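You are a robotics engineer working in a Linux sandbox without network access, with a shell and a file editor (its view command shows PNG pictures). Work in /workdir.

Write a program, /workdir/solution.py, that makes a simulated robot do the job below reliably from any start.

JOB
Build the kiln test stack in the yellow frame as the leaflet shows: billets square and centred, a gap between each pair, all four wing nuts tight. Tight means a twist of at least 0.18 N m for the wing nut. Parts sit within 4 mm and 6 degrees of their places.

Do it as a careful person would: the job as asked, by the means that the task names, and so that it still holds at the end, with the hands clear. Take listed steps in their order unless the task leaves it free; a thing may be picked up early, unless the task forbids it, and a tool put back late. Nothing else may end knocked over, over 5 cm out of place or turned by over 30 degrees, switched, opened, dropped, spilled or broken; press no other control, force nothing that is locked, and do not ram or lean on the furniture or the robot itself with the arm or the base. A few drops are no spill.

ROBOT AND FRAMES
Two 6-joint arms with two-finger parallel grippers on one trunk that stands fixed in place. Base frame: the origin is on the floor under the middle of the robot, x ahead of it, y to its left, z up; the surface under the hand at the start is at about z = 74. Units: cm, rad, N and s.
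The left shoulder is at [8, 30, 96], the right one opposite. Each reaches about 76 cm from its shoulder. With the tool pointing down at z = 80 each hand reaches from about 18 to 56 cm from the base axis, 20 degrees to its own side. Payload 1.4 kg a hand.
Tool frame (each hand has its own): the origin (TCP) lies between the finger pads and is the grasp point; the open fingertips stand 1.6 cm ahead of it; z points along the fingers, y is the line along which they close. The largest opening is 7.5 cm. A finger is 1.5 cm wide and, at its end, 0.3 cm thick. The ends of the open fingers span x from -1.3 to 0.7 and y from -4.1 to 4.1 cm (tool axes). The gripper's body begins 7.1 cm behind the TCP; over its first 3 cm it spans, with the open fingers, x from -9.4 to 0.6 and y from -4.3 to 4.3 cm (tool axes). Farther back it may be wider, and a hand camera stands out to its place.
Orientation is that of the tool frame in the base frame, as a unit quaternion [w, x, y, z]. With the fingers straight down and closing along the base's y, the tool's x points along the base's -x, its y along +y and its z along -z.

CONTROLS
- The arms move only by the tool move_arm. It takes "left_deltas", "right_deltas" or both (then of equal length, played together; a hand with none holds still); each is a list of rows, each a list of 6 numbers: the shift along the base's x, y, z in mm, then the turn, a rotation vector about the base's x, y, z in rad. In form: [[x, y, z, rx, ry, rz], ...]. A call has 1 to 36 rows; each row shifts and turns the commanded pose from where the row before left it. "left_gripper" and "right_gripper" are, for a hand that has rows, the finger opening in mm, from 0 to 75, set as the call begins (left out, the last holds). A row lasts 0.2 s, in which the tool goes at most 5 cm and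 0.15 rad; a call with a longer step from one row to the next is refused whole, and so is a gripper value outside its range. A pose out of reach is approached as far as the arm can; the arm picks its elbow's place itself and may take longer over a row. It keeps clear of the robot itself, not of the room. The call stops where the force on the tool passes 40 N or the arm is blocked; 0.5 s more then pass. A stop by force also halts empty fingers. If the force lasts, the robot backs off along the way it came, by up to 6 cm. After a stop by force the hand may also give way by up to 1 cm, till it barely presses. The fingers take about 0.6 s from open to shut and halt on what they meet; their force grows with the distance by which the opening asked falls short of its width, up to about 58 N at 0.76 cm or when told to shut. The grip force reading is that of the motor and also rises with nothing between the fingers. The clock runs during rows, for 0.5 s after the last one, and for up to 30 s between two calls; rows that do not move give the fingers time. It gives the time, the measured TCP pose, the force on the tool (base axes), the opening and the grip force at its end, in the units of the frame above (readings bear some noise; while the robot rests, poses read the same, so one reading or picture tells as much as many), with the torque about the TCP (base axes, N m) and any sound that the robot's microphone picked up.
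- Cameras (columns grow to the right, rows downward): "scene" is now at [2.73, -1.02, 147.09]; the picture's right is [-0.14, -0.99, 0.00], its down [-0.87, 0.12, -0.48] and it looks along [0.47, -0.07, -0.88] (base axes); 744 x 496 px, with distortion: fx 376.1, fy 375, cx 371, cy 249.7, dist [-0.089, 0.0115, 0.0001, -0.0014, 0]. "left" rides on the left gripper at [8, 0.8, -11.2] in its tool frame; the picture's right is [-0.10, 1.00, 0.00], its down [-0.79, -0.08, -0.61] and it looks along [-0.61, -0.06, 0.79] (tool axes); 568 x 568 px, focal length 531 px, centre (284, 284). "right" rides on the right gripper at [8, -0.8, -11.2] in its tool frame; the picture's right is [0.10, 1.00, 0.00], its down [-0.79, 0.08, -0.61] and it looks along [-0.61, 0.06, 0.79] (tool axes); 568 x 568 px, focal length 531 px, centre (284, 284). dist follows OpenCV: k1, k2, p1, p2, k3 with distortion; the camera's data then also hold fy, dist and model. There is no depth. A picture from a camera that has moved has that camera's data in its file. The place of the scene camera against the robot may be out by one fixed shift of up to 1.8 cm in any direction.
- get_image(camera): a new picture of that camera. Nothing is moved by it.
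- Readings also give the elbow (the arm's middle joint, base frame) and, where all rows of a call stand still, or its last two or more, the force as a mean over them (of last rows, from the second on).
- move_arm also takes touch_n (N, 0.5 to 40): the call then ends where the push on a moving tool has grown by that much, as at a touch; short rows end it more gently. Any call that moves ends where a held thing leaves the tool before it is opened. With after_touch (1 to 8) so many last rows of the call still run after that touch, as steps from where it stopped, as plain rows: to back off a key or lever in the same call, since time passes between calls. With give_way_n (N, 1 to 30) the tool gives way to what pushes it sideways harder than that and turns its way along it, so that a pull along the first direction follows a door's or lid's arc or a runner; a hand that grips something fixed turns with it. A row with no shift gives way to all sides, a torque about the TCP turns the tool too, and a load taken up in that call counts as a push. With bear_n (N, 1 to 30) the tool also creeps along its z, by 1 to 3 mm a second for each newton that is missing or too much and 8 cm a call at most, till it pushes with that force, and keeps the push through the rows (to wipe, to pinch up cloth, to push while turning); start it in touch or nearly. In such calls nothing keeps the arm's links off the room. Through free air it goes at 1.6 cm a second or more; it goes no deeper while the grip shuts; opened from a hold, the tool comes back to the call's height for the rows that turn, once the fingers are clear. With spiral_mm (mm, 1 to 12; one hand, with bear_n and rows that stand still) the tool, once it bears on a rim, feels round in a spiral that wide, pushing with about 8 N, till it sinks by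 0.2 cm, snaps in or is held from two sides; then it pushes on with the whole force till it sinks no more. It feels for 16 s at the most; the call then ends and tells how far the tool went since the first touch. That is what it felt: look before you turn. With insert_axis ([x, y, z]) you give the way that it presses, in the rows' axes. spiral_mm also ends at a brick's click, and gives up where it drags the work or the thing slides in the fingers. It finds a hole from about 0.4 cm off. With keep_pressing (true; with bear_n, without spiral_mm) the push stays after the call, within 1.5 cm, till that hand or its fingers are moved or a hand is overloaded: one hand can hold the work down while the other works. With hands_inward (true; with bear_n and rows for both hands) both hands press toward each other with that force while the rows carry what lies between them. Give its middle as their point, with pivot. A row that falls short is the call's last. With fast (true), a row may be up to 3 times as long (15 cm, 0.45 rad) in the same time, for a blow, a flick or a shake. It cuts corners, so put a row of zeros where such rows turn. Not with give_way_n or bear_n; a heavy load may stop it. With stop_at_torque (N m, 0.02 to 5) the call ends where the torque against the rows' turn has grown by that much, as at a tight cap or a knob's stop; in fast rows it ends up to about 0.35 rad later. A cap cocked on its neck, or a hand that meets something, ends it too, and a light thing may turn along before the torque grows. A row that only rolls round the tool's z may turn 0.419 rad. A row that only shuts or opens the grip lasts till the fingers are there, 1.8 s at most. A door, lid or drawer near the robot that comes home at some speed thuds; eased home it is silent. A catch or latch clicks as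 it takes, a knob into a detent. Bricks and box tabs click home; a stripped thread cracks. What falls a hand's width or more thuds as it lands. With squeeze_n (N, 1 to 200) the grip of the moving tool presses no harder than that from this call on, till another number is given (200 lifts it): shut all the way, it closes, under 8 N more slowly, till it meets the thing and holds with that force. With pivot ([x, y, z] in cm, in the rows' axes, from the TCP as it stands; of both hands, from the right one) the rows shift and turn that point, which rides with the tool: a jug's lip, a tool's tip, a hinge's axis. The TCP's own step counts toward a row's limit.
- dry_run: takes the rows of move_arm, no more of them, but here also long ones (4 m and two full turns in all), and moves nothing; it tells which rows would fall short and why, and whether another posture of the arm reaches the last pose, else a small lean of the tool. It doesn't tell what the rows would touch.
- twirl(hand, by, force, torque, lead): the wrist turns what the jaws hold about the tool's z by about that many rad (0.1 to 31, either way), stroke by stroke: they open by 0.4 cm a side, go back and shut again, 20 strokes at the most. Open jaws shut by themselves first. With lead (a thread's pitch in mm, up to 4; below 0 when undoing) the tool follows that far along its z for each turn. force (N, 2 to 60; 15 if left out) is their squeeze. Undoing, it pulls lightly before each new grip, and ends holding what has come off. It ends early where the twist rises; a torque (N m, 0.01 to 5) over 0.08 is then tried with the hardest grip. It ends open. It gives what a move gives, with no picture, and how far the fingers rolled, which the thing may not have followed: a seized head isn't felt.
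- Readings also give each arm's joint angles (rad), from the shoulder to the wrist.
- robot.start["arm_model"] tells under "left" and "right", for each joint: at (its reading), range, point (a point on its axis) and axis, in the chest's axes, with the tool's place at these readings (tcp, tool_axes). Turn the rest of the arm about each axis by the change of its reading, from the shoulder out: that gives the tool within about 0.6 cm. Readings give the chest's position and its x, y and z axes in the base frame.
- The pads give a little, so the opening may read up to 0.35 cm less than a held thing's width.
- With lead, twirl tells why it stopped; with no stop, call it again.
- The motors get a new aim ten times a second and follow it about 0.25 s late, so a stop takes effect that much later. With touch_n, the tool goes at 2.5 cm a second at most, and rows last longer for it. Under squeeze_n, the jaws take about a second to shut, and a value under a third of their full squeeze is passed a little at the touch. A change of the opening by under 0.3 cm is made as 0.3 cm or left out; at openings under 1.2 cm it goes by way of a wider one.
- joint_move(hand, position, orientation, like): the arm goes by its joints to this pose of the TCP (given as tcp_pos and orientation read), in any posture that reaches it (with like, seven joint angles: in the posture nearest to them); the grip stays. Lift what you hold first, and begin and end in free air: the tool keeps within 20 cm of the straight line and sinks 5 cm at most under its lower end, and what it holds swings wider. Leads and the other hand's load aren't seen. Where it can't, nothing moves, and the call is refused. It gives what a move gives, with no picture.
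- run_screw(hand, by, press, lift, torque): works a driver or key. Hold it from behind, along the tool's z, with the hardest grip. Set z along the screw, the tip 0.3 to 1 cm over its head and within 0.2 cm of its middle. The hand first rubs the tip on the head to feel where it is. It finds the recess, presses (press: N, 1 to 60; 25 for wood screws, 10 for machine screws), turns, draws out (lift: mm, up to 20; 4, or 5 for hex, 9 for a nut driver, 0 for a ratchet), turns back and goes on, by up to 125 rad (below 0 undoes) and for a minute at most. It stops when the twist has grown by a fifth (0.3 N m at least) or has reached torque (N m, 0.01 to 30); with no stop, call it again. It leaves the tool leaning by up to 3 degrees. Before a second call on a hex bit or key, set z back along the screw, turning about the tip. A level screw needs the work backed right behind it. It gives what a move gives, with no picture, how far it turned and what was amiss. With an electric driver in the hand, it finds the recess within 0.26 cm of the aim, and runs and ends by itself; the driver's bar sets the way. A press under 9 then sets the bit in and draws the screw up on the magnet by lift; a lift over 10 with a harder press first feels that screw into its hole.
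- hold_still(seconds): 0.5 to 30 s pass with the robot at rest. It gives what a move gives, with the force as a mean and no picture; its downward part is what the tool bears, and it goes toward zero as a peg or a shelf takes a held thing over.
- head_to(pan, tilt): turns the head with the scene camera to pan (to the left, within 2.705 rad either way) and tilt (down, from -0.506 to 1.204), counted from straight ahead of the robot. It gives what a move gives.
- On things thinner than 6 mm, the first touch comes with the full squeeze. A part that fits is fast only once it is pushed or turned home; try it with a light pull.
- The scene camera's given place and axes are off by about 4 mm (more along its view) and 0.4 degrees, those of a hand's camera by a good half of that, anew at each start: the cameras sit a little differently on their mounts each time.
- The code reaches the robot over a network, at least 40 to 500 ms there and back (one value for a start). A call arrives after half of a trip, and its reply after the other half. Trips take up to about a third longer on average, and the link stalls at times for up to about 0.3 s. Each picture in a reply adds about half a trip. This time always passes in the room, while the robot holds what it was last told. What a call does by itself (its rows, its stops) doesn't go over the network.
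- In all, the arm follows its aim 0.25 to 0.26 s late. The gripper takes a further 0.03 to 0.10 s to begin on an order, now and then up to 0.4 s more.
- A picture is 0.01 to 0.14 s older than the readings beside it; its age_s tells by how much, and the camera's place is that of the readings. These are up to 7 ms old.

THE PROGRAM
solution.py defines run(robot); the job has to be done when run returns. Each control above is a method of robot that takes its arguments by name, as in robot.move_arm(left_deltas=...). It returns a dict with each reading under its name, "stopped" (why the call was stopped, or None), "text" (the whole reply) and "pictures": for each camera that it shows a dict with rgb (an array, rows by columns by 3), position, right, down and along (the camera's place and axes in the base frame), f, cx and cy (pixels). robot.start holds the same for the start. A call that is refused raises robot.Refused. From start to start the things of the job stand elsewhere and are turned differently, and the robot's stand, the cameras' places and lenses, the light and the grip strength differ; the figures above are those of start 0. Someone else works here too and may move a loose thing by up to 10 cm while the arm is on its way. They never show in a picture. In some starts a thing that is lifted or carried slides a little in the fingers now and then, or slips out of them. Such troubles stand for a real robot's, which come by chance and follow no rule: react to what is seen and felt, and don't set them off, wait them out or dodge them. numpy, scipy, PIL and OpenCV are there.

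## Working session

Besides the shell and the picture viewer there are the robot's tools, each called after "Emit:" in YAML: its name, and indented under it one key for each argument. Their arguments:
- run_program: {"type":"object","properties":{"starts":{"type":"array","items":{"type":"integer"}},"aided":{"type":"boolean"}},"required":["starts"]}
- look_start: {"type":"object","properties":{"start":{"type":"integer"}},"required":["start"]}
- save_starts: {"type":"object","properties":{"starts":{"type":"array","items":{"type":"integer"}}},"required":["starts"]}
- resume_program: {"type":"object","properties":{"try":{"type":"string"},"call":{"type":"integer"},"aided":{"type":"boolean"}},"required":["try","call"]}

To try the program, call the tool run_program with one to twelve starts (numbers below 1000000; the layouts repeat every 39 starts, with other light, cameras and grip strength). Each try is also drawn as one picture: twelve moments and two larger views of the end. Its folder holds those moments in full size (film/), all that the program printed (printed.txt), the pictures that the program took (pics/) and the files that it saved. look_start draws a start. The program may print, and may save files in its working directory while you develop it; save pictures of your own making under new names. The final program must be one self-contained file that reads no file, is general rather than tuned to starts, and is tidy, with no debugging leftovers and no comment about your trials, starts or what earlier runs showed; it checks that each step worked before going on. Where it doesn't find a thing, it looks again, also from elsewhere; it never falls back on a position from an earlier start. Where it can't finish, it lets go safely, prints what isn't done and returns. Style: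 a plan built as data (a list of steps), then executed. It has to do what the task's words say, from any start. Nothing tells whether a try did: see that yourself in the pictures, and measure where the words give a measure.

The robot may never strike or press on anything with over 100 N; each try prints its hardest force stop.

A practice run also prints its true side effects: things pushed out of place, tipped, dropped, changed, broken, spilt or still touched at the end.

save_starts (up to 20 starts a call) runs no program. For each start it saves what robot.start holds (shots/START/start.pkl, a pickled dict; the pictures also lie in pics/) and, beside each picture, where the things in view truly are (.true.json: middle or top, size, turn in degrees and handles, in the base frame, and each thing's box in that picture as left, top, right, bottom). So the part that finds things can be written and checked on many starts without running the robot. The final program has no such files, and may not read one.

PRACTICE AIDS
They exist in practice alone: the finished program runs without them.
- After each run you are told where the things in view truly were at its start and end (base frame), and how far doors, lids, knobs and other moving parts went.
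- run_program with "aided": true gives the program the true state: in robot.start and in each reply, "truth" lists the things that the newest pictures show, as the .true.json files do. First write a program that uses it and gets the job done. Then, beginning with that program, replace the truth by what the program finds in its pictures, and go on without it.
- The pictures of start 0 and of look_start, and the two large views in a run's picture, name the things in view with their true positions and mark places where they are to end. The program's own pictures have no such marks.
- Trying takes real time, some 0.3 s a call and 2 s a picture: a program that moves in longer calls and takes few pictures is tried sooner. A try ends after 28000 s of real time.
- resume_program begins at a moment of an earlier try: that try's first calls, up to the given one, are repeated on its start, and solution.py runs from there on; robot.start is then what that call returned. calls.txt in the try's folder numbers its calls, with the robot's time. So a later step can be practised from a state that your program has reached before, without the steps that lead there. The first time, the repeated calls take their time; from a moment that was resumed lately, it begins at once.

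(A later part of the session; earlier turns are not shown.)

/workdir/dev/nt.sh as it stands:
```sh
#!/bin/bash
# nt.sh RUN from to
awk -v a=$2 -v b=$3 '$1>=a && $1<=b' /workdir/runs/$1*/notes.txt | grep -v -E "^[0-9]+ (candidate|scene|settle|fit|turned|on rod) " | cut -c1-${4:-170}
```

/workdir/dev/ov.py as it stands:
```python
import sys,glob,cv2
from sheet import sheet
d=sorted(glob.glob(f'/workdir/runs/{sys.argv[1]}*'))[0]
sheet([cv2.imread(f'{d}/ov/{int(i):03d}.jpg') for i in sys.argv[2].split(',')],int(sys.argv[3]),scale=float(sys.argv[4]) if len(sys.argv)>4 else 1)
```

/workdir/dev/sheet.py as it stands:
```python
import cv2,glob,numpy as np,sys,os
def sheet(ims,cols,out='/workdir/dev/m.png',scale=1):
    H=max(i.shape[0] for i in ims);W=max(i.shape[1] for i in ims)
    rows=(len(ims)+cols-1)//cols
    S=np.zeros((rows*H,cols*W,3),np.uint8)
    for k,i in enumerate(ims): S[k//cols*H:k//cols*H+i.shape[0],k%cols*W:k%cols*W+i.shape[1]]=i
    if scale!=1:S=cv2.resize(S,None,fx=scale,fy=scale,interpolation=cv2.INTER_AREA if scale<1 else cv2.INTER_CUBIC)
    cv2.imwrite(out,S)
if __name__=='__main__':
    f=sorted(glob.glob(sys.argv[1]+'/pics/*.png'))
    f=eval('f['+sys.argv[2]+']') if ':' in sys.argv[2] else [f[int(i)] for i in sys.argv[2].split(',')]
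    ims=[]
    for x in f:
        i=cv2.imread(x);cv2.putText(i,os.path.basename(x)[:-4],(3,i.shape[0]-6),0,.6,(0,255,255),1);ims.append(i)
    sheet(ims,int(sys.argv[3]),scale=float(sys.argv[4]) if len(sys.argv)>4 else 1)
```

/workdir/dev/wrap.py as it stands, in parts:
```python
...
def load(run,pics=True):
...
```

```bash
cd /workdir/dev; for s in 220 221 222 224 228; do grep TROUBLE ../runs/044_start$s/notes.txt | sed "s/^/$s: /"; done; n=$(grep -m1 TROUBLE ../runs/044_start222/notes.txt | cut -d' ' -f1); ./nt.sh 044_start222 $((n-32)) $((n+45)) 140 | grep -v survey
```

```text
220: 753 TROUBLE set on a wing nut no loose wing nut is in sight
220: 764 TROUBLE set on a wing nut no loose wing nut is in sight
221: 393 TROUBLE thread on a bar no loose bar is in sight
221: 405 TROUBLE thread on a bar the bar isn't where it was
222: 126 TROUBLE thread on a sticker the sticker sticks on the rods
222: 403 TROUBLE set on a wing nut the nut slipped out of the fingers
222: 560 TROUBLE set on a wing nut the nut slipped out of the fingers
224: 130 TROUBLE lay a green billet the green isn't where it was
224: 244 TROUBLE thread on a sticker the rods are out of reach with this grip
228: 460 TROUBLE set on a wing nut the wing nut doesn't go over its rod
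94 found sticker True [39.85 6.30 80.53] -0.28 <21>
94 placed sticker [-0.12 0.06 0.13] 0.07
94 CHECKPOINT 4 call 94 t 234.40
94 STEP 5 thread on a sticker
94 move sticker left 1.21 [62.72 33.27] [-2.53 0.00 1.11] 0.42 3.90
96 found sticker True [62.75 33.42 74.80] 55.80 <22>
99 closed 2.10 [-1.60 -0.30 -0.10]
101 held sticker (0.93 179) [-0.16 -0.01 -0.03 | 0.2 -0.4 -0.0] <23>
103 held sticker (0.89 175) [-0.02 -0.00 0.01 | 0.0 0.1 0.1] <24>
106 held sticker (0.84 165) [-0.00 -0.00 0.00 | -0.0 0.0 -0.0] <25>
107 dipped [0.08 0.01 -0.76 | 0.5 0.1 0.1] [-0.30 -0.50 -1.40]
108 held sticker (0.88 174) [-0.00 0.00 -0.00 | -0.0 -0.0 0.0] <26>
108 heights [-0.75 -0.77] [0.08 0.01 -0.76 | 0.4 0.1 0.2]
109 down [-0.07 0.10 8.97 | -1.5 -1.8 -0.2] [-0.10 0.50 0.40]
111 held sticker (0.88 166) [-0.01 0.01 -0.06 | 0.0 2.1 0.3] <27>
112 down [0.05 0.11 8.99 | -2.7 -3.5 0.1] [-1.40 0.20 0.00]
114 held sticker (0.87 167) [-0.01 0.00 -0.10 | -0.0 3.6 0.1] <28>
115 down [0.21 0.14 9.04 | -2.3 -5.1 0.0] [-1.00 -0.30 -0.10]
117 held sticker (0.89 175) [-0.03 0.00 -0.15 | -0.0 5.0 0.1] <29>
118 down [0.18 0.13 9.01 | -1.6 -5.4 -0.0] [0.80 -0.50 0.20]
120 held sticker (0.81 157) [-0.03 -0.00 -0.16 | 0.0 5.6 -0.1] <30>
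121 down [0.18 0.10 9.03 | -0.3 -5.9 -0.3] [-0.90 -0.10 0.00]
123 held sticker (0.86 149) [-0.04 0.05 -0.11 | 0.0 5.8 0.2] <31>
124 down [0.24 0.17 9.11 | 0.6 -6.9 0.0] [0.20 0.50 -0.30]
126 held sticker (0.82 122) [-0.01 0.01 -0.48 | -0.3 8.2 -0.0] <32>
126 TROUBLE thread on a sticker the sticker sticks on the rods
135 found blue True [29.12 27.11 74.90] -5.05 <34>
135 move sticker right 1.79 [53.77 -30.21] [-2.53 0.00 1.11] 0.42 3.90
138 found sticker True [53.74 -30.26 74.80] 78.82 <35>
141 closed 2.10 [-0.80 0.10 2.20]
143 held sticker (0.95 200) [-0.03 0.01 -0.10 | 0.0 2.8 0.2] <36>
145 held sticker (0.82 173) [-0.04 0.00 0.01 | 0.1 0.1 0.0] <37>
149 held sticker (0.81 171) [-0.01 0.00 0.00 | 0.0 0.0 0.0] <38>
151 dipped [-0.08 -0.04 -0.66 | -1.0 0.9 -0.1] [-0.20 -0.70 0.10]
152 held sticker (0.70 147) [-0.00 -0.00 0.00 | 0.0 -0.0 -0.0] <39>
152 held sticker (0.71 149) [-0.00 -0.00 0.00 | 0.0 -0.0 -0.0] <40>
152 held sticker (0.70 147) [-0.00 -0.00 0.00 | 0.0 -0.0 -0.0] <41>
152 heights [-0.53 -0.78] [-0.07 -0.02 -0.66 | -1.0 0.9 -0.1]
153 down [-0.17 0.08 0.17 | 0.0 0.0 -0.0] [-0.60 -0.30 -0.50]
156 found sticker True [39.74 -7.70 80.48] -0.51 <42>
156 placed sticker [-0.15 0.07 0.08] 0.16
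156 CHECKPOINT 5 call 156 t 372.90
156 STEP 6 lay a green billet
156 move green right 1.37 [36.52 -19.00] [-4.52 0.00 0.91] 0.15 6.90
158 found green True [36.59 -19.01 75.20] -3.53 <43>
161 closed 5.16 [-0.40 0.60 2.10]
163 held green (0.84 171) [-0.12 -0.02 -0.06 | -0.0 -0.3 0.1] <44>
165 held green (0.87 180) [0.01 0.01 -0.07 | -0.3 0.8 0.1] <45>
167 held green (0.83 171) [-0.02 0.00 0.02 | 0.1 0.1 -0.0] <46>
```

```bash
cd /workdir/dev; python3 ov.py 044_start222 26,27,32 3 0.9; python3 - <<'E'
from wrap import load
s,L=load('044_start222')
for c in L[105:126]:
    r=c[3]
    if c[1]=='move_arm': print(c[0],r['time'],r['left_tcp_pos'],r['left_orientation'],r['left_force'],r['left_width'],len(c[2]['left_deltas']),(r['stopped'] or '')[:110])
E
```

```text
107 263.3 [36.05, -6.67, 91.64] [0.199, 0.005, 0.98, 0.009] [-0.3, -0.5, -1.4] 2.1 11 
109 267.8 [35.85, -6.58, 90.56] [0.215, 0.005, 0.977, -0.009] [-0.1, 0.5, 0.4] 2.1 13 stopped in row 9 (left hand): the force on the tool changed by as much as was asked; the commanded pose now li
110 268.8 [35.95, -6.51, 92.34] [0.227, 0.001, 0.974, -0.022] [-1.0, 0.7, -0.6] 2.1 1 
112 273.8 [35.94, -6.58, 90.46] [0.247, 0.002, 0.969, -0.018] [-1.4, 0.2, 0.0] 2.1 14 stopped in row 11 (left hand): the force on the tool changed by as much as was asked; the commanded pose now l
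113 274.8 [35.97, -6.64, 91.27] [0.259, 0.003, 0.966, -0.022] [-0.2, -1.0, -1.2] 2.1 1 
115 279.6 [36.05, -6.56, 90.37] [0.291, 0.004, 0.957, -0.015] [-1.0, -0.3, -0.1] 2.1 13 stopped in row 10 (left hand): the force on the tool changed by as much as was asked; the commanded pose now l
116 280.5 [36.04, -6.54, 91.47] [0.311, 0.004, 0.95, -0.018] [-0.3, -1.1, -0.7] 2.1 1 
118 285.4 [36.02, -6.6, 90.25] [0.335, 0.006, 0.942, -0.009] [0.8, -0.5, 0.2] 2.1 13 stopped in row 10 (left hand): the force on the tool changed by as much as was asked; the commanded pose now l
119 286.4 [36.07, -6.61, 90.63] [0.353, 0.006, 0.936, -0.005] [0.4, -2.1, -0.1] 2.1 1 
121 290.7 [36.0, -6.65, 90.19] [0.384, 0.01, 0.923, 0.002] [-0.9, -0.1, 0.0] 2.1 13 stopped in row 9 (left hand): the force on the tool changed by as much as was asked; the commanded pose now li
122 291.6 [36.0, -6.74, 90.81] [0.406, 0.015, 0.914, 0.009] [0.5, -0.6, -0.8] 2.1 1 
124 296.0 [36.07, -6.67, 90.06] [0.439, 0.012, 0.899, 0.009] [0.2, 0.5, -0.3] 2.1 13 stopped in row 9 (left hand): the force on the tool changed by as much as was asked; the commanded pose now li
125 297.0 [36.01, -6.77, 91.07] [0.461, 0.015, 0.887, 0.01] [-0.4, -0.9, -2.1] 2.1 1 
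```

View /workdir/dev/m.png

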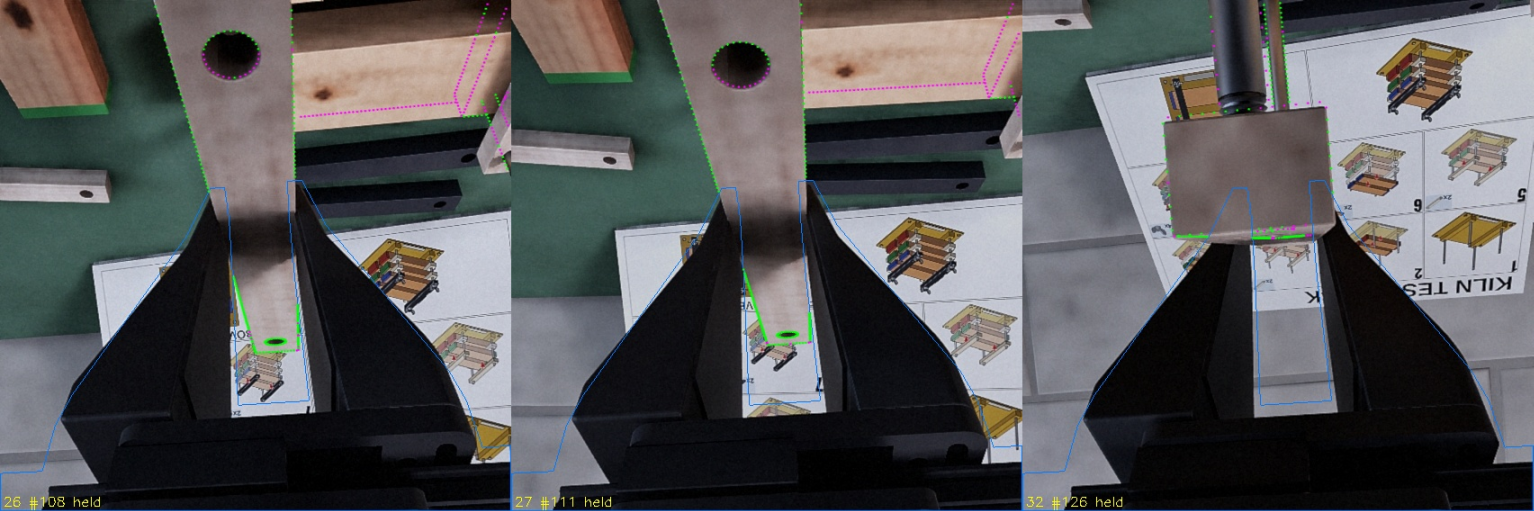

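```bash
cd /workdir/dev; python3 - <<'E'
from wrap import load
import numpy as np
np.set_printoptions(precision=3,suppress=True,linewidth=170)
s,L=load('044_start222')
print(L[108][3]['stopped']); print(np.array(L[108][2]['left_deltas'])[:,[0,2,4]].T)
print(np.array(L[109][2]['left_deltas']))
print(np.array(L[112][2]['left_deltas']))
for c in L[126:129]: print(c[0],c[1],c[3].get('left_tcp_pos'),c[3].get('stopped'))
E
grep -n "def frame_shape" -A16 ../src/b_shapes.py; grep -n "def strip_shape" -A8 ../src/b_shapes.py
```

```text
stopped in row 9 (left hand): the force on the tool changed by as much as was asked; the commanded pose now lies on the row's line, as far along as the tool got
[[  0.88   -0.284  -0.144  -0.066  -2.134  -0.283  -0.301  -0.304  -0.287  -0.255  -0.204  -0.124  -0.048]
 [  1.045  -5.056  -5.359  -6.341 -10.355 -11.508 -12.193 -12.197 -11.512 -10.146  -8.095  -5.342  -1.937]
 [ -0.007   0.004  -0.     -0.002   0.009  -0.     -0.     -0.     -0.     -0.     -0.     -0.     -0.   ]]
[[ 1.701  2.262 30.648 -0.037 -0.044 -0.002]]
[[ 1.437 -0.054 20.281 -0.021 -0.05  -0.001]]
127 move_arm [36.22, -6.72, 95.07] None
128 move_arm [59.62, 31.87, 80.57] None
129 move_arm [60.28, 32.37, 76.94] None
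78:def frame_shape():
79-    x0, x1, half = LABEL
80-    label = [(x0, -half, PLATE[2]), (x0, half, PLATE[2]), (x1, half, PLATE[2]), (x1, -half, PLATE[2])]
81-    rods = [(sx * ROD_X, sy * ROD_Y) for sx in (-1, 1) for sy in (-1, 1)]
82-    return Shape(
83-        boxes=[block(2 * PLATE[0], 2 * PLATE[1], 0, PLATE[2])]
84-        + [block(2 * RAIL[0], 2 * RAIL[1], PLATE[2], RAIL[2], y=side * ROD_Y) for side in (-1, 1)],
85-        posts=[(x, y, low, high, ROD_RADIUS, ROD_RADIUS) for x, y in rods
86-               for low, high in ((RAIL[2], ROD_TOP - THREAD), (ROD_TOP - THREAD, ROD_TOP - 0.1))],
87-        rings=[(x, y, ROD_TOP, ROD_RADIUS - 0.1, 1) for x, y in rods],
88-        lines=list(zip(label, label[1:] + label[:1])))
89-
90-
91-def billet_shape(height):
92-    x, y = BILLET[0] / 2 - PAINT, BILLET[1] / 2
93-    return Shape(boxes=[block(*BILLET, -height / 2, height / 2)],
94-                 lines=[[(end * x, -y, height / 2), (end * x, y, height / 2)] for end in (-1, 1)])
97:def strip_shape(height):
98-    return Shape(boxes=[block(*STRIP, -height / 2, height / 2)],
99-                 rings=[(end * ROD_X, 0, height / 2, HOLE_RADIUS, 1) for end in (-1, 1)])
100-
101-
102-def nut_shape():
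103-    low, high, height = HUB
104-    return Shape(posts=[(0, 0, 0, height, low, high)],
105-                 rings=[(0, 0, 0, low, 0), (0, 0, height, high, 0), (0, 0, 0, BORE, -1), (0, 0, height, BORE, 1)],
```

```bash
cd /workdir; ls; wc -l src/*.py; cat dev/mk.sh; cat solution.py
```

```text
dev
pics
runs
shots
solution.py
src
src_bak1
src_bak2
src_bak3
src_bak4
src_bak5
src_bak6
start0
   130 src/a_geometry.py
   196 src/b_shapes.py
   277 src/c_vision.py
   282 src/d_finding.py
   357 src/e_arm.py
    88 src/f_room.py
   249 src/g_scene.py
   322 src/h_parts.py
   179 src/i_nearer.py
   264 src/j_nuts.py
   162 src/k_turning.py
   177 src/z_plan.py
  2683 total
#!/bin/bash
cat /workdir/src/*.py > /workdir/dev/kiln.py
import os
for k in ('OMP_NUM_THREADS','OPENBLAS_NUM_THREADS','MKL_NUM_THREADS'): os.environ[k]='1'
import sys; sys.path.insert(0,'/workdir/dev')
import kiln as K, runner as R
def run(robot):
    R.full(robot)
```

```bash
cd /workdir; cat src/e_arm.py
```

```text
# ---------------------------------------------------------------- the arms

JOINTS = [0, 1, 3, 4, 5, 6]
FRICTION = np.array([4, 11, 7, 5.5, 6.5, 5]) * 1e-3   # how far each moving joint trails its aim
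STIFFNESS = np.array([80, 80, 80, 10, 10, 10])         # N m per rad
JERK = 0.0015                                          # how far off its aim a moved joint sticks
JOINT_SETS = np.array(list(itertools.product((0, 1), repeat=6)))[1:]
PARKED = np.array([-1.5, 0.08, 1.75, 1.32, 1.57, 0.0])
TIP = np.array([0.1, 0.0, 1.5])                        # middle of the fingers' ends, tool frame
SIGHT = np.array([-0.42, 0.0, 0.9])                    # where the hand's camera sees past the fingers
STRAIGHT_ELBOW = 0.5                                   # no plan stretches the arm farther
BALL = unit(np.array(list(itertools.product((-1.0, 0.0, 1.0), repeat=3))))

# What calibration finds out about an arm, with the spread expected beforehand.
ERRORS = {"offset": [0.035] * 6, "sag": [0.015] * 4, "play": [0.001],
          "base": [1.0, 1.0, 0.4, 0.01, 0.01, 0.012], "mount": [0.2, 0.15, 0.22, 0.004, 0.004, 0.004]}
ERROR_AT = dict(zip(ERRORS, np.split(np.arange(23), np.cumsum([len(v) for v in ERRORS.values()])[:-1])))
PLAY = 0.0027


@functools.lru_cache(64)
def hand_spheres(opening):
    """Spheres (x, y, z, radius) that cover the hand, in the tool frame."""
    spheres = []
    finger = ((1.35, -0.35, 0.15), (0.7, -0.9, 0.2), (0.0, -1.5, 0.27), (-1.0, -2.4, 0.38), (-2.0, -3.3, 0.5),
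              (-3.2, -5.0, 0.7), (-4.6, -8.7, 0.9), (-6.2, -8.4, 1.15))
    for side, (z, front, radius) in itertools.product((-1, 1), finger):
        back = 0.7 - radius
        for x in np.linspace(front, back, int((back - front) / (0.6 + 1.2 * radius)) + 2):
            spheres.append((x, side * (opening / 2 + radius + 0.03 * (1.5 - z)), z, radius))
    spheres += [(x, y, -7.9, 1.2) for x in np.linspace(-8.5, -0.4, 5) for y in np.linspace(-3.6, 3.6, 5)]
    spheres += [(-4.8, 0, z, 3.2) for z in (-10.5, -13.5, -16.5)] + [(-8.5, 0, -10, 2.0), (-8.5, 0, -16.5, 3.6)]
    spheres += [(x, 0, -11.6, 0.9) for x in np.arange(-1.0, 6.0, 1.2)] + [(7.6, y, -12, 1.9) for y in (-0.5, 0.5)]
    return np.array(spheres)


def hand_outlines(opening, sign):
    """Corner points of the convex pieces of the hand that its own camera sees."""
    pieces = [[(0.65, 0, 1.5), (0.65, 0.27, 1.5), (-0.47, 0, 1.5), (-1.73, 0, 0.05), (0.65, 0.72, -0.95)],
              [(-1.73, 0, 0.05), (0.65, 0.72, -0.95), (-3.94, 0.15, -2.42), (-7, 0.25, -4), (0.8, 2.3, -5.9),
               (0.9, 2.35, -6.6), (0.7, 2.35, -8), (0.7, 0.4, -8), (-7, 0.3, -8)]]
    outlines = [(np.array(piece) + Y * opening / 2) * (1, side, 1) for piece in pieces for side in (-1, 1)]
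    rack = [(x, sign * (opening / 2 - y), z) for x in (-1, 0.8) for y in (-2.3, 3.7) for z in (-6.35, -8)]
    rail = [(x, y, z) for x in (-1, 0.8) for y in (-4.6, 4.6) for z in (-7.35, -9)]
    return outlines + [np.array(rack), np.array(rail)]


class Arm:
    """One arm: its kinematics, what is known of their errors, and its moves."""

    def __init__(self, robot, side):
        self.robot, self.side, self.sign = robot, side, 1 if side == "left" else -1
        start = robot.start
        model = start["arm_model"][side]
        chest = pose(start["chest position"], Rotation.from_matrix(np.array(start["chest axes"]).T).as_matrix())
        self.zero = np.array(model["at"])[JOINTS]
        self.limits = np.array(model["range"])[JOINTS] + (0.05, -0.05)
        self.limits[2, 0] = STRAIGHT_ELBOW - 0.2
        self.points = carry(chest, np.array(model["point"])[JOINTS])
        self.axes = unit(np.array(model["axis"])[JOINTS] @ chest[:3, :3].T)
        self.home = chest @ pose(model["tcp"], Rotation.from_matrix(np.array(model["tool_axes"]).T).as_matrix())
        self.screws = np.zeros((6, 4, 4))
        for screw, axis, point in zip(self.screws, self.axes, self.points):
            screw[:3, :3], screw[:3, 3] = cross_matrix(axis), np.cross(point, axis)
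        self.reset_calibration()
        self.slack, self.play = np.zeros(6), 0.0
        self.held = self.grip = self.span = self.taken_at = None
        self.local = pose()
        self.q = None
        self.read(start)
        self.mount = inverse(self.nominal(self.q)) @ View(start["pictures"][side]).T

    # ---- kinematics

    def links(self, Q):
        angle = (np.asarray(Q) - self.zero)[..., None, None]
        steps = np.eye(4) + np.sin(angle) * self.screws + (1 - np.cos(angle)) * (self.screws @ self.screws)
        for i in range(1, 6):
            steps[..., i, :, :] = steps[..., i - 1, :, :] @ steps[..., i, :, :]
        return steps

    def nominal(self, Q):
        return self.links(Q)[..., 5, :, :] @ self.home

    def skeleton(self, Q):
        """The tool pose, and a point and the axis of each joint."""
        links = self.links(Q)
        points = np.einsum("...ijk,ik->...ij", links[..., :3, :3], self.points) + links[..., :3, 3]
        return links[..., 5, :, :] @ self.home, points, np.einsum("...ijk,ik->...ij", links[..., :3, :3], self.axes)

    def jacobian(self, Q):
        T, points, axes = self.skeleton(Q)
        return np.concatenate([np.cross(axes, T[..., None, :3, 3] - points), axes], -1).swapaxes(-1, -2)

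    def tool(self, Q=None, errors=None):
        """The true tool pose at these motor angles, by the calibration."""
        Q = self.q if Q is None else Q
        errors = self.errors if errors is None else errors
        T, points, axes = self.skeleton(Q)
        weight = T[..., :3, :] @ (-4.4, 0, -11, 1)
        load = (np.cross(weight[..., None, :] - points, -Z) * axes).sum(-1) / 30
        sag = np.r_[0, errors[ERROR_AT["sag"]], 0] * load
        play = np.r_[self.play * (PLAY + errors[ERROR_AT["play"]]), np.zeros(5)]
        about = pose(self.points[0])
        base = nudged(about, errors[ERROR_AT["base"]]) @ inverse(about)
        return self.local @ base @ self.nominal(Q + errors[ERROR_AT["offset"]] + sag - play)

    def camera(self, q=None, errors=None):
        errors = self.errors if errors is None else errors
        return self.tool(q, errors) @ nudged(self.mount, errors[ERROR_AT["mount"]])

    def solve(self, targets, seed=None):
        """Motor angles for true tool poses, and which of them are within reach."""
        targets = np.asarray(targets)
        wanted = targets.reshape(-1, 4, 4)
        if seed is None:
            wrist = wanted[:, :3, :] @ (-4.4, 0, -17, 1) - self.points[0]
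            bearing = np.arctan2(wrist[:, 1], wrist[:, 0])
            heading = np.arctan2(-wanted[:, 0, 1], wanted[:, 1, 1])
            Q = np.tile([0, 0.5, 1.4, 1.1, np.pi / 2, 0], (len(wanted), 1))
            Q[:, 0] = -self.sign * bearing
            Q[:, 5] = np.clip(self.sign * wrapped(heading - bearing), -2, 2)
        else:
            Q = np.broadcast_to(seed, (len(wanted), 6)).copy()
        scale = np.array([1, 1, 1, 20, 20, 20])
        miss, busy = np.zeros(len(Q)), np.arange(len(Q))
        for _ in range(25):
            T = self.tool(Q[busy])
            turns = Rotation.from_matrix(wanted[busy, :3, :3] @ T[:, :3, :3].swapaxes(1, 2)).as_rotvec()
            error = np.c_[wanted[busy, :3, 3] - T[:, :3, 3], turns] * scale
            miss[busy] = np.linalg.norm(error, axis=1)
            going = miss[busy] > 0.002
            busy, error = busy[going], error[going]
            if not len(busy):
                break
            J = self.jacobian(Q[busy]) * scale[:, None]
            step = np.linalg.solve(J.swapaxes(1, 2) @ J + 0.3 * np.eye(6), J.swapaxes(1, 2) @ error[..., None])[..., 0]
            step /= np.maximum(np.abs(step).max(1, keepdims=True) / 0.4, 1)
            Q[busy] = np.clip(Q[busy] + step, *self.limits.T)
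        return Q.reshape(*targets.shape[:-2], 6), (miss < 0.03).reshape(targets.shape[:-2])

    def spheres(self, Q, local, true=True):
        """Middles and radii of spheres given in the tool frame, and of some that cover the forearm."""
        T, points, _ = self.skeleton(Q)
        T = self.tool(Q) if true else T
        hand = local[:, :3] @ T[..., :3, :3].swapaxes(-1, -2) + T[..., None, :3, 3]
        share = np.linspace(0, 1, 6)[:, None]
        forearm = points[..., 2:3, :] * (1 - share) + points[..., 3:4, :] * share
        return np.concatenate([hand, forearm], -2), np.r_[local[:, 3], np.full(6, 4.5)]

    # ---- calibration

    def reset_calibration(self):
        self.errors, self.surprise = np.zeros(23), 0.0
        self.doubt = np.diag(np.concatenate(list(ERRORS.values())) ** 2)

    def camera_jacobian(self, q=None):
        here = self.camera(q)
        return np.array([twist_between(here, self.camera(q, self.errors + 1e-4 * d)) for d in np.eye(23)]).T / 1e-4

    def learn(self, jacobian, prior, twist, covariance):
        """Kalman update from a fit that turned a prior into this twist and covariance."""
        gain = self.doubt @ jacobian.T @ np.linalg.inv(prior)
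        self.errors = self.errors + gain @ twist
        self.doubt = self.doubt - gain @ (prior - covariance) @ gain.T

    def look(self):
        view = View(self.robot.get_image(camera=self.side)["pictures"][self.side])
        self.local = pose()
        view.T = self.camera()
        self.mask(view)
        return view

    def fit(self, view, things, free, screens, needed=0.65, thorough=False):
        """Fits the camera and the free things to a view, and learns from it if it fits well."""
        before = [(node, node.T) for node in (view, *free)]
        jacobian = self.camera_jacobian()
        prior = jacobian @ self.doubt @ jacobian.T + spread(0.04, 0.0012)
        fit = Fit([view], things, {view: prior, **free}, screens).best(*(14, 0.9) if thorough else (3, 0.8), *free)
        support, points = fit.support(*free)
        twist = twist_between(before[0][1], view.T)
        surprise = twist @ np.linalg.solve(prior, twist)
        note("fit", self.side, [t.kind for t in things], support, points, surprise, twist)
        if support < needed or points < 25 or surprise > 80:
            for node, T in before:
                node.T = T
            return False
        self.local, self.surprise = pose(), surprise
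        self.learn(jacobian, prior * max(1, surprise / 15), twist, fit.covariance[:6, :6])
        self.local = view.T @ inverse(self.camera())
        return True

    def mask(self, view, margin=3):
        view.hidden[:] = 0
        for corners in hand_outlines(self.opening, self.sign):
            view.paint(view.hidden, carry(self.tool(), corners))
        view.hidden = cv2.dilate(view.hidden, np.ones((2 * margin + 1,) * 2, np.uint8))
        view.edge_maps.clear()

    def hide_in(self, view):
        """Marks what this arm hides from the scene camera."""
        middles, radii = self.spheres(self.q, hand_spheres(self.opening))
        points = self.skeleton(self.q)[1]
        links = [(a + (b - a) * share, 4.2) for a, b in zip(points, points[1:5]) for share in np.linspace(0, 1, 9)]
        for middle, radius in [*zip(middles[:-6], radii + 0.5), *links]:
            view.paint(view.hidden, middle + radius * BALL)

    def find_fingertips(self, view):
        """Learns how the camera sits on the hand from where it shows the fingertips."""
        at = ERROR_AT["mount"]
        view.hidden[:] = 0
        view.edge_maps.clear()
        view.T = before = nudged(self.mount, self.errors[at])
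        prior = self.doubt[np.ix_(at, at)] + spread(0.03, 0.001)
        fit = Fit([view], [Thing("fingers", pose(), Fingertips(self.opening))], {view: prior}).search(3).refine()
        found = fit.support()[0] > 0.8
        if found:
            self.learn(np.eye(23)[at], prior, twist_between(before, view.T), fit.covariance)
        view.T = self.camera()
        self.mask(view)
        return found

    # ---- moving

    def read(self, reply):
        """Takes the joint angles from a reply, sharpened by its finer tool position."""
        w, x, y, z = reply[self.side + "_orientation"]
        tool = pose(reply[self.side + "_tcp_pos"], Rotation.from_quat([x, y, z, w]).as_matrix())
        q = np.array(reply[self.side + "_joint angles"])[JOINTS]
        scale = np.array([1 / 0.008] * 3 + [1 / 0.0007] * 3)
        rows = np.vstack([self.jacobian(q) * scale[:, None], np.eye(6) / 0.0005])
        q = q + np.linalg.lstsq(rows, np.r_[twist_between(self.nominal(q), tool) * scale, np.zeros(6)], rcond=None)[0]
        if self.q is not None:
            self.play = float(np.clip(self.play + (q[0] - self.q[0]) / PLAY, -1, 1))
        self.q, self.reply = q, reply
        self.opening = reply[self.side + "_width"]
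        self.force, self.torque = np.array(reply[self.side + "_force"]), np.array(reply[self.side + "_ft_torque"])
        if self.held:
            self.held.T = self.tool() @ self.grip

    def send(self, aims, opening=None, **options):
        """Plays motor aims as rows of the commanded tool pose. Tells whether all of them ran."""
        poses = self.nominal(np.vstack([self.q + self.slack, aims]))
        rows = []
        for a, b in zip(poses, poses[1:]):
            twist = twist_between(a, b)
            parts = int(max(norm(twist[:3]) / 4.8, norm(twist[3:]) / 0.145)) + 1
            rows += [(twist * (10, 10, 10, 1, 1, 1) / parts).tolist()] * parts
        if opening is not None:
            options[self.side + "_gripper"] = float(np.clip(10 * opening, 0, 75))
        for i in range(0, len(rows), 36):
            reply = self.robot.move_arm(**{self.side + "_deltas": rows[i:i + 36]}, **options)
            self.read(reply)
            if self.held:
                check(self.opening > self.span - 0.7, "the %s slipped out of the fingers" % self.held.kind)
            if reply["stopped"] or "out of reach" in reply["text"]:
                return False
        return True

    def follow(self, path, touching=False, wait=0, **options):
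        """Follows motor angles, each joint's aim leading by what friction holds it back.

        In touch with something, the lead that the push takes is kept in mind too."""
        path = np.atleast_2d(path)
        start, slack, aims = self.q, self.slack, []
        way, since = np.zeros(6), start.copy()
        for q in path:
            moving = np.abs(q - since) > 0.0008
            way = np.where(moving, np.sign(q - since), way)
            if not aims and len(path) > 1:
                first = np.sign(path[:4][-1] - start) * (np.abs(path[:4][-1] - start) > 0.002)
                aims.append(start + np.where(first != 0, 0.8 * first * FRICTION, slack))
            since = np.where(moving, q, since)
            aims.append(q + np.where(way != 0, way * FRICTION, slack))
        done = self.send([start + slack] * wait + aims, **options)
        lead = aims[-1] - self.q
        if not done:
            line = np.vstack([np.linspace(a, b, 10) for a, b in zip([start + slack] + aims, aims)]) - self.q
            self.slack = line[np.linalg.norm(line, axis=1).argmin()] * ("row's line" in self.reply["text"])
        elif touching:
            self.slack = lead
        else:
            followed = (way != 0) & (np.abs(self.q - start) > 0.0015)
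            lead = np.clip(lead, -1.4 * FRICTION, 1.4 * FRICTION)
            self.slack = np.where(followed, (lead + way * FRICTION) / 2, np.clip(lead, -FRICTION, FRICTION))
        return done

    def glide(self, corners, speed=4.0, **options):
        """Goes through motor angles in straight joint moves, easing out and in."""
        corners = np.vstack([self.q, corners])
        self.local = pose()
        path = []
        for a, b in zip(corners, corners[1:]):
            T = self.nominal(a + (b - a) * np.linspace(0, 1, 5)[:, None])
            twists = np.array([twist_between(u, v) for u, v in zip(T, T[1:])])
            length = max(np.linalg.norm(twists[:, :3], axis=1).sum(), 30 * np.linalg.norm(twists[:, 3:], axis=1).sum())
            path.append(a + (b - a) * eased(length, speed)[:, None])
        return self.follow(np.vstack(path), **options)

    def line(self, target, speed=1.5, **options):
        """Moves the tool straight to a true pose, as far as that is within reach."""
        here = self.tool()
        twist = twist_between(here, target)
        shares = eased(max(norm(twist[:3]), 25 * norm(twist[3:])), speed)
        path, reached = self.solve([nudged(here, twist * share) for share in shares], self.q)
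        path = path[np.logical_and.accumulate(reached)]
        return bool(len(path)) and self.follow(path, **options) and bool(reached.all())

    def settle(self, target, within=0.08, points=(TIP,), depth=1.0, tries=6):
        """Creeps till some points of the tool are where the target pose has them.

        The joints move in small jerks, so only those that are worth it are moved."""
        weights = np.array([1, 1, depth])
        for attempt in range(tries + 1):
            here, J = self.tool(), self.jacobian(self.q)
            offsets = (carry(target, points) - carry(here, points)) * weights
            tilt = twist_between(here, target)[3:]
            miss = max(np.linalg.norm(offsets, axis=1).max(), 3 * norm(tilt))
            if miss < within or attempt == tries or norm(self.force) > 18:
                break
            levers = carry(here, points) - here[:3, 3]
            rows = np.vstack([((J[:3].T + np.cross(J[3:].T, lever)) * weights).T for lever in levers] + [3 * J[3:]])
            error = np.r_[offsets.ravel(), 3 * tilt]
            steps = [np.linalg.lstsq(np.vstack([rows * chosen, np.eye(6)]), np.r_[error, np.zeros(6)], rcond=None)[0] for chosen in JOINT_SETS]
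            costs = [norm(error - rows @ step) ** 2 + norm(rows * chosen * JERK) ** 2 for step, chosen in zip(steps, JOINT_SETS)]
            self.follow(self.q + steps[int(np.argmin(costs))])
        note("settle", attempt, miss)
        return miss

    def set_fingers(self, opening, squeeze=200):
        self.send([self.q + self.slack], opening, squeeze_n=squeeze)

    def relax(self):
        """Stops pushing on what the hand touches."""
        self.send([self.q])
        self.slack = np.zeros(6)

    def feel_in(self, way):
        """Bears on a rim and feels round till the held thing sinks along the way."""
        way = self.nominal(self.q)[:3, :3] @ self.tool()[:3, :3].T @ way
        self.send([self.q + self.slack] * 2, bear_n=8, spiral_mm=3, insert_axis=way.tolist())
        self.slack = -self.jacobian(self.q).T @ np.r_[self.force / 100, self.torque] / STIFFNESS

    def is_parked(self):
        return np.abs(self.q - PARKED).max() < 0.1

    def hold(self, thing):
        self.held, self.grip, self.span = thing, inverse(self.tool()) @ thing.T, self.opening


def eased(length, speed):
    """Shares of a way, row by row, that start and end slowly."""
    count = int(1.5 * length / speed) + (3 if length > 0.5 else 1)
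    share = np.arange(1, count + 1) / count
    return share * share * (3 - 2 * share)
```

```bash
cd /workdir; cat src/h_parts.py
```

```text
# ---------------------------------------------------------------- billets, stickers and bars

HOVER = 4.5
HALF_TURN = flat(0, 0, 0, np.pi)
# How far a part may seem to be off its place. The higher a billet lies, the less sure that measure is.
LEEWAY = {"red": 0.27, "green": 0.23, "blue": 0.2, "sticker": 0.4, "bar": 0.4}


def grips_of(part):
    """Tool poses in a part's frame with the hand facing along its x, and what each costs."""
    grips, costs, height = [], [], height_of(part)
    for pitch, back, lift in itertools.product((-0.15, 0, 0.15, 0.3, 0.42, 0.54, 0.66),
                                               (-3, -1.5, 0, 1.2, 2.2, 3.3, 4.4, 5.5, 7, 8.6), (0.3, 0.8)):
        low = height / 2 - 1.5 + lift / 2 if is_on_edge(part) else lift - height * (0.5 if is_strip(part) else 0.4)
        R = turn(-Y * pitch) @ DOWN
        grips.append(pose((-back - 0.8 * np.sin(pitch), 0, low + TIP[2] * np.cos(pitch) + 0.6 * abs(np.sin(pitch))), R))
        x, _, z = carry(inverse(grips[-1]), (-ROD_X - 0.2 if is_strip(part) else -9.6, 0, height / 2))
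        blind_end = (8 - x) / (11.2 + z) < 0.21
        costs.append(0.06 * back ** 2 + 3 * (pitch - 0.2) ** 2 + 2.5 * (lift - 0.3) + 3 * blind_end)
    return np.array(grips), np.array(costs)


def bearing_of(arm, T):
    return np.arctan2(*(T[:3, 3] - arm.points[0])[1::-1])


def tightness(arm, Q):
    """A cost for postures near the ends of the joints' ranges."""
    room = np.minimum(Q - arm.limits[:, 0], arm.limits[:, 1] - Q)
    room[..., 2] = np.minimum(room[..., 2], Q[..., 2] - STRAIGHT_ELBOW)
    return (10 * np.maximum(0.2 - room, 0)).sum(-1)


def access(room, arm, part, tools, rise, openings, spare=0.0, table=False):
    """For tool poses at a part: the cost of coming down to each from above, and the best opening."""
    heights = np.linspace(0, rise, max(3, int(rise / 2.5) + 1))
    Q, reached = arm.solve([[raised(T, height) for height in heights] for T in tools])
    reached = reached.all(1) & (Q[..., 2] > STRAIGHT_ELBOW + spare).all(1)
    costs = np.full((len(openings), len(tools)), np.inf)
    if reached.any():
        for i, opening in enumerate(openings):
            gap = arm_clearance(arm, Q[reached], room.things(part), opening, table=table).min(1)
            cost = tightness(arm, Q[reached]).max(1) + 4 * np.maximum(0.5 - gap, 0) + 0.5 * i
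            costs[i, reached] = np.where(gap > -0.05, cost, np.inf)
    return costs.min(0) + room.variety(len(tools)), np.array(openings)[costs.argmin(0)]


def pick_options(room, arm, part):
    """For each grip its cost at the part, the opening, and the way round that the part is taken."""
    grips, _ = grips_of(part)
    openings = width_of(part) + np.array([1.7, 1.1, 0.7])
    options = [access(room, arm, part, part.T @ way @ grips, HOVER, openings, 0.12, part.fallen) for way in (pose(), HALF_TURN)]
    costs, openings = np.array(options).swapaxes(0, 1)
    way = costs.argmin(0)
    crossing = 0.1 * max(0, arm.sign * (room.frame.T[1, 3] - part.T[1, 3]))
    return costs.min(0) + crossing, openings[way, np.arange(len(grips))], way


def entry_height(part, goal):
    """How far above its goal a part is clear of the rods, or of what lies on the table."""
    if lies_low(goal):
        return HOVER
    return TABLE + ROD_TOP + HEIGHT[part.kind] / 2 - goal[2, 3] + 1.2


def place_options(room, arm, part, goal, grips):
    rise = entry_height(part, goal)
    costs = np.array([access(room, arm, part, goal @ way @ grips, rise, [width_of(part) + 0.8])[0] for way in (pose(), HALF_TURN)])
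    return costs.min(0), costs.argmin(0)


class Move:
    """How one arm takes a part and lays it down at a goal."""

    def __init__(self, cost, arm, part, grip, opening, goal):
        self.cost, self.arm, self.part, self.grip, self.opening, self.goal = cost, arm, part, grip, opening, goal


def plan_move(room, part, goal, picks, reach=5.6):
    """The best move of a part to a goal, or None; reach is how far from its middle it may be held."""
    grips, grip_costs = grips_of(part)
    moves = []
    for arm, (costs, openings, ways) in picks.items():
        usable = np.flatnonzero(np.isfinite(costs) & (np.abs(grips[:, 0, 3]) < reach + 0.6))
        if len(usable):
            place_costs, place_ways = place_options(room, arm, part, goal, grips[usable])
            total = (costs + grip_costs)[usable] + place_costs + 0.5 * arm.is_parked()
            i, best = total.argmin(), usable[total.argmin()]
            flip = HALF_TURN if ways[best] else pose()
            end = goal @ HALF_TURN if ways[best] != place_ways[i] else goal
            moves.append(Move(total[i], arm, part, flip @ grips[best], openings[best], end))
    return cheapest(moves)


def cheapest(plans):
    return min((plan for plan in plans if plan and np.isfinite(plan.cost)), key=lambda plan: plan.cost, default=None)


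def all_picks(room, part):
    return {arm: pick_options(room, arm, part) for arm in room.arms}


def datum(part):
    """The pose from which grips are reckoned: the fingers close level on a nut that has rolled."""
    return spun(part.T, np.cross(Z, part.T[:3, 2])) if part.kind == "nut" and not is_upright(part) else part.T


def is_pinch(part, grip):
    """Whether a grip holds a nut across its hub, not by the ends of its wings."""
    return part.kind == "nut" and abs(grip[0, 1]) < 0.5


def reach_down(arm, tool, level):
    """Lowers the fingers till they just touch a surface, to get at a wing that lies on it."""
    tool = raised(tool, level - lowest_of(tool, FINGER_ENDS))
    arm.line(raised(tool, 0.7))
    arm.settle(arm.tool(dipped(arm, arm.solve(tool, arm.q)[0], -0.7)), 0.15, depth=0.2, tries=2)
    dip(arm, lowest_of(arm.tool(), FINGER_ENDS) - level + 0.1)
    note("reached", twist_between(tool, arm.tool()), arm.force)


def pick(room, move):
    arm, part = move.arm, move.part
    room.go(arm, arm.solve(raised(datum(part) @ move.grip, HOVER))[0], move.opening)
    room.confirm(arm, part)
    tool = datum(part) @ move.grip
    gap = arm_clearance(arm, arm.solve([tool], arm.q)[0], room.things(part), move.opening, table=False)
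    check(gap > -0.25, "there is no room for the fingers at the %s" % part.kind)
    above = shifted(tool, 1.6 * Z if part.kind == "nut" else (min(height_of(part), 3) + 0.3) * part.T[:3, 2])
    arm.line(above)
    width, leeway = (1.55, 0.75) if is_pinch(part, move.grip) else (width_of(part), 0.5)
    arm.settle(above, 0.3 * (move.opening - width), depth=0.3, tries=3)
    if part.kind == "nut" and not is_upright(part):
        level = lowest_of(part.T, NUT_CORNERS)
        reach_down(arm, tool, level)
        check(lowest_of(arm.tool(), FINGER_ENDS) < level + 0.6 + 0.15 * room.setbacks, "the fingers met something")
    else:
        arm.line(tool)
        check(arm.tool()[2, 3] < tool[2, 3] + 0.7, "the fingers met something")
        arm.settle(tool, 0.17, tries=2)
    arm.set_fingers(0)
    note("closed", arm.opening, arm.force)
    check(abs(arm.opening - width) < leeway, "the fingers missed the %s" % part.kind)
    part.placed = False
    closing = arm.tool()[:3, 1]
    part.T = shifted(part.T, closing * (closing @ (arm.tool()[:3, 3] - part.T[:3, 3])))
    arm.hold(part)
    arm.taken_at = arm.tool()
    check(arm.line(raised(arm.tool(), HOVER - 1)), "the %s didn't come up" % part.kind)
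    room.see_held(arm)


def tool_for(arm, goal):
    """The tool pose that has the held part at a goal. A nut's skew in the fingers is of no account."""
    by_wings = arm.held.kind == "nut" and not is_pinch(arm.held, inverse(arm.grip))
    return goal @ inverse(spun(arm.grip, Y) if by_wings else arm.grip)


def ends_of(arm):
    """Where the rods enter the held part, or like points on a billet, in the tool frame."""
    if arm.held.kind == "nut":
        return arm.grip[None, :3, 3]
    return carry(arm.grip, [(end * ROD_X, 0, -HEIGHT[arm.held.kind] / 2) for end in (-1, 1)])


def let_go(arm, rest, rise):
    """Opens the fingers, which leaves the held part at the pose rest, and draws the hand up."""
    part, arm.held = arm.held, None
    part.T = rest
    arm.set_fingers(width_of(part) + 0.9)
    arm.line(raised(arm.tool(), rise), 2.5)


def lay_down(room, arm, goal, within):
    part = arm.held
    rise = entry_height(part, goal)
    Q, reached = arm.solve(raised(tool_for(arm, goal), rise))
    check(reached, "the place is out of reach with this grip")
    room.go(arm, Q)
    room.see_held(arm)
    check(arm.line(raised(tool_for(arm, goal), 1.2), 2), "the %s met something" % part.kind)
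    room.see_held(arm)
    arm.settle(raised(tool_for(arm, goal), 0.5), within, ends_of(arm), depth=0.3)
    arm.line(raised(tool_for(arm, goal), -0.05))
    note("down", twist_between(goal, part.T), arm.force)
    let_go(arm, goal, min(rise, 6))


def dipped(arm, q, depth):
    """The posture that is lower by a turn of the shoulder alone."""
    return q - np.eye(6)[1] * depth / arm.jacobian(q)[2, 1]


class HoleSearch:
    """Weighs, tap by tap, how far a strip's holes may truly be from where the camera puts them."""

    HOLES = np.array([(-ROD_X, 0, 0), (ROD_X, 0, 0)])

    def __init__(self, entry, random):
        self.entry = entry
        self.errors = random.normal(0, 0.11, (800, 1, 2)) + random.normal(0, 0.05, (800, 1, 1)) * ((0, -1), (0, 1))
        self.weights = np.ones(len(self.errors))

    def chances(self, offsets):
        return 0.9 * np.exp(-(np.linalg.norm(offsets + self.errors, axis=-1) / 0.15) ** 4)

    def aim(self):
        """The pose over the rods at which both holes are likeliest to go in."""
        options = np.vstack([np.zeros((1, 2, 2)), -self.errors[:200 * (self.weights != 1).any()]])
        best = max(options, key=lambda offsets: self.weights @ self.chances(offsets).prod(1))
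        return self.entry @ flat(*best.mean(0), 0, (best[1, 1] - best[0, 1]) / (2 * ROD_X))

    def tapped(self, T, entered):
        chances = self.chances((carry(inverse(self.entry) @ T, self.HOLES) - self.HOLES)[:, :2])
        self.weights *= np.where(entered, chances + 0.05, 1 - chances).prod(1)


def hover_over(room, arm, goal, looks):
    """Brings the held part to where a dip of the shoulder alone takes it down to the goal."""
    for _ in range(max(1, looks)):
        if looks:
            room.see_held(arm)
        before = arm.q
        above = arm.tool(dipped(arm, arm.solve(tool_for(arm, goal), arm.q)[0], -0.5))
        arm.settle(above, 0.07, ends_of(arm), depth=0.25, tries=6 if looks else 4)
        if np.abs(arm.q - before).max() < 0.01:
            break


def dip(arm, depth):
    arm.follow([dipped(arm, arm.q, depth * share) for share in eased(abs(depth), 0.3)], touching=depth > 0)


def find_rods(room, arm, entry):
    """Taps the held strip on the rods' tops till both have entered its holes."""
    part, search = arm.held, HoleSearch(entry, room.random)
    for tap in range(18):
        hover_over(room, arm, search.aim(), 0 if tap % 4 else 3)
        dip(arm, part.T[2, 3] - entry[2, 3] + 0.85)
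        note("dipped", twist_between(entry, part.T), arm.force)
        if part.T[2, 3] < entry[2, 3] - 0.2:
            room.see_held(arm)
        heights = carry(arm.tool(), ends_of(arm))[:, 2] - TABLE - ROD_TOP
        note("heights", heights, twist_between(entry, part.T))
        if heights.max() < -0.28:
            return
        search.tapped(part.T, heights < -0.45)
        dip(arm, heights.min() - 0.6)
    raise Trouble("the %s's holes don't find the rods" % part.kind)


def thread_on(room, arm, goal):
    """Lowers a sticker or bar over its two rods."""
    part = arm.held
    rise = entry_height(part, goal)
    Q, reached = arm.solve(raised(tool_for(arm, goal), rise))
    check(reached, "the rods are out of reach with this grip")
    room.go(arm, Q)
    find_rods(room, arm, raised(goal, rise - 1.2))
    for _ in range(6):
        arm.line(raised(tool_for(arm, goal), 0.1), 1.5, touch_n=22)
        note("down", twist_between(goal, part.T), arm.force)
        if part.T[2, 3] < goal[2, 3] + 1.5:
            return let_go(arm, goal, min(rise, 6))
        arm.relax()
        room.see_held(arm)
    raise Trouble("the %s sticks on the rods" % part.kind)


def sits_at(part, goal):
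    offset, angle = part.T[:3, 3] - goal[:3, 3], abs(wrapped(yaw_of(part.T) - yaw_of(goal), np.pi))
    note("placed", part.kind, offset, np.degrees(angle))
    return norm(offset[:2]) < LEEWAY[part.kind] and abs(offset[2]) < 0.45 and angle < 0.04


def stack_part(room, kind, goal):
    """Brings a part of this kind to its place in the stack."""
    for _ in range(8):
        if room.placed_at(kind, goal):
            return
        parts = room.loose(kind)
        check(parts, "no loose %s is in sight" % kind)
        picks = {part: all_picks(room, part) for part in [part for part in parts if not lies_low(part.T)] or parts}
        move = cheapest([plan_move(room, part, goal, options) for part, options in picks.items()])
        if not move:
            bring_nearer(room, picks, goal)
            continue
        arm, part = move.arm, move.part
        note("move", kind, arm.side, move.cost, part.T[:2, 3], move.grip[:3, 3], np.arccos(-move.grip[2, 2]), move.opening)
        pick(room, move)
        if is_strip(part):
            thread_on(room, arm, move.goal)
        else:
            lay_down(room, arm, move.goal, 0.1)
        if not (room.find_again(arm, part) or room.oversee([part])):
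            room.forget(part)
            raise Trouble("the %s isn't where it was laid" % kind)
        part.placed = sits_at(part, goal)
        if part.placed and is_strip(part):
            part.T = move.goal
    raise Trouble("the %s can't be brought to its place" % kind)


def true_up(room, kind, *goals):
    """Checks a pair of billets from above. One that is off its place is laid anew, allowing for the hand camera's error."""
    aims = list(goals)
    for _ in range(5):
        for aim in aims:
            stack_part(room, kind, aim)
        parts = [room.placed_at(kind, goal) for goal in goals]
        believed = [part.T[:3, 3] for part in parts]
        room.oversee(parts)
        astray = [i for i, part in enumerate(parts) if not sits_at(part, goals[i])]
        if not astray:
            room.top_billets = kind, *goals
            return
        i = astray[0]
        aims[i] = shifted(goals[i], np.clip(believed[i] - parts[i].T[:3, 3], -0.2, 0.2))
        parts[i].placed = False
    raise Trouble("the %s billets don't lie square and centred" % kind)
```

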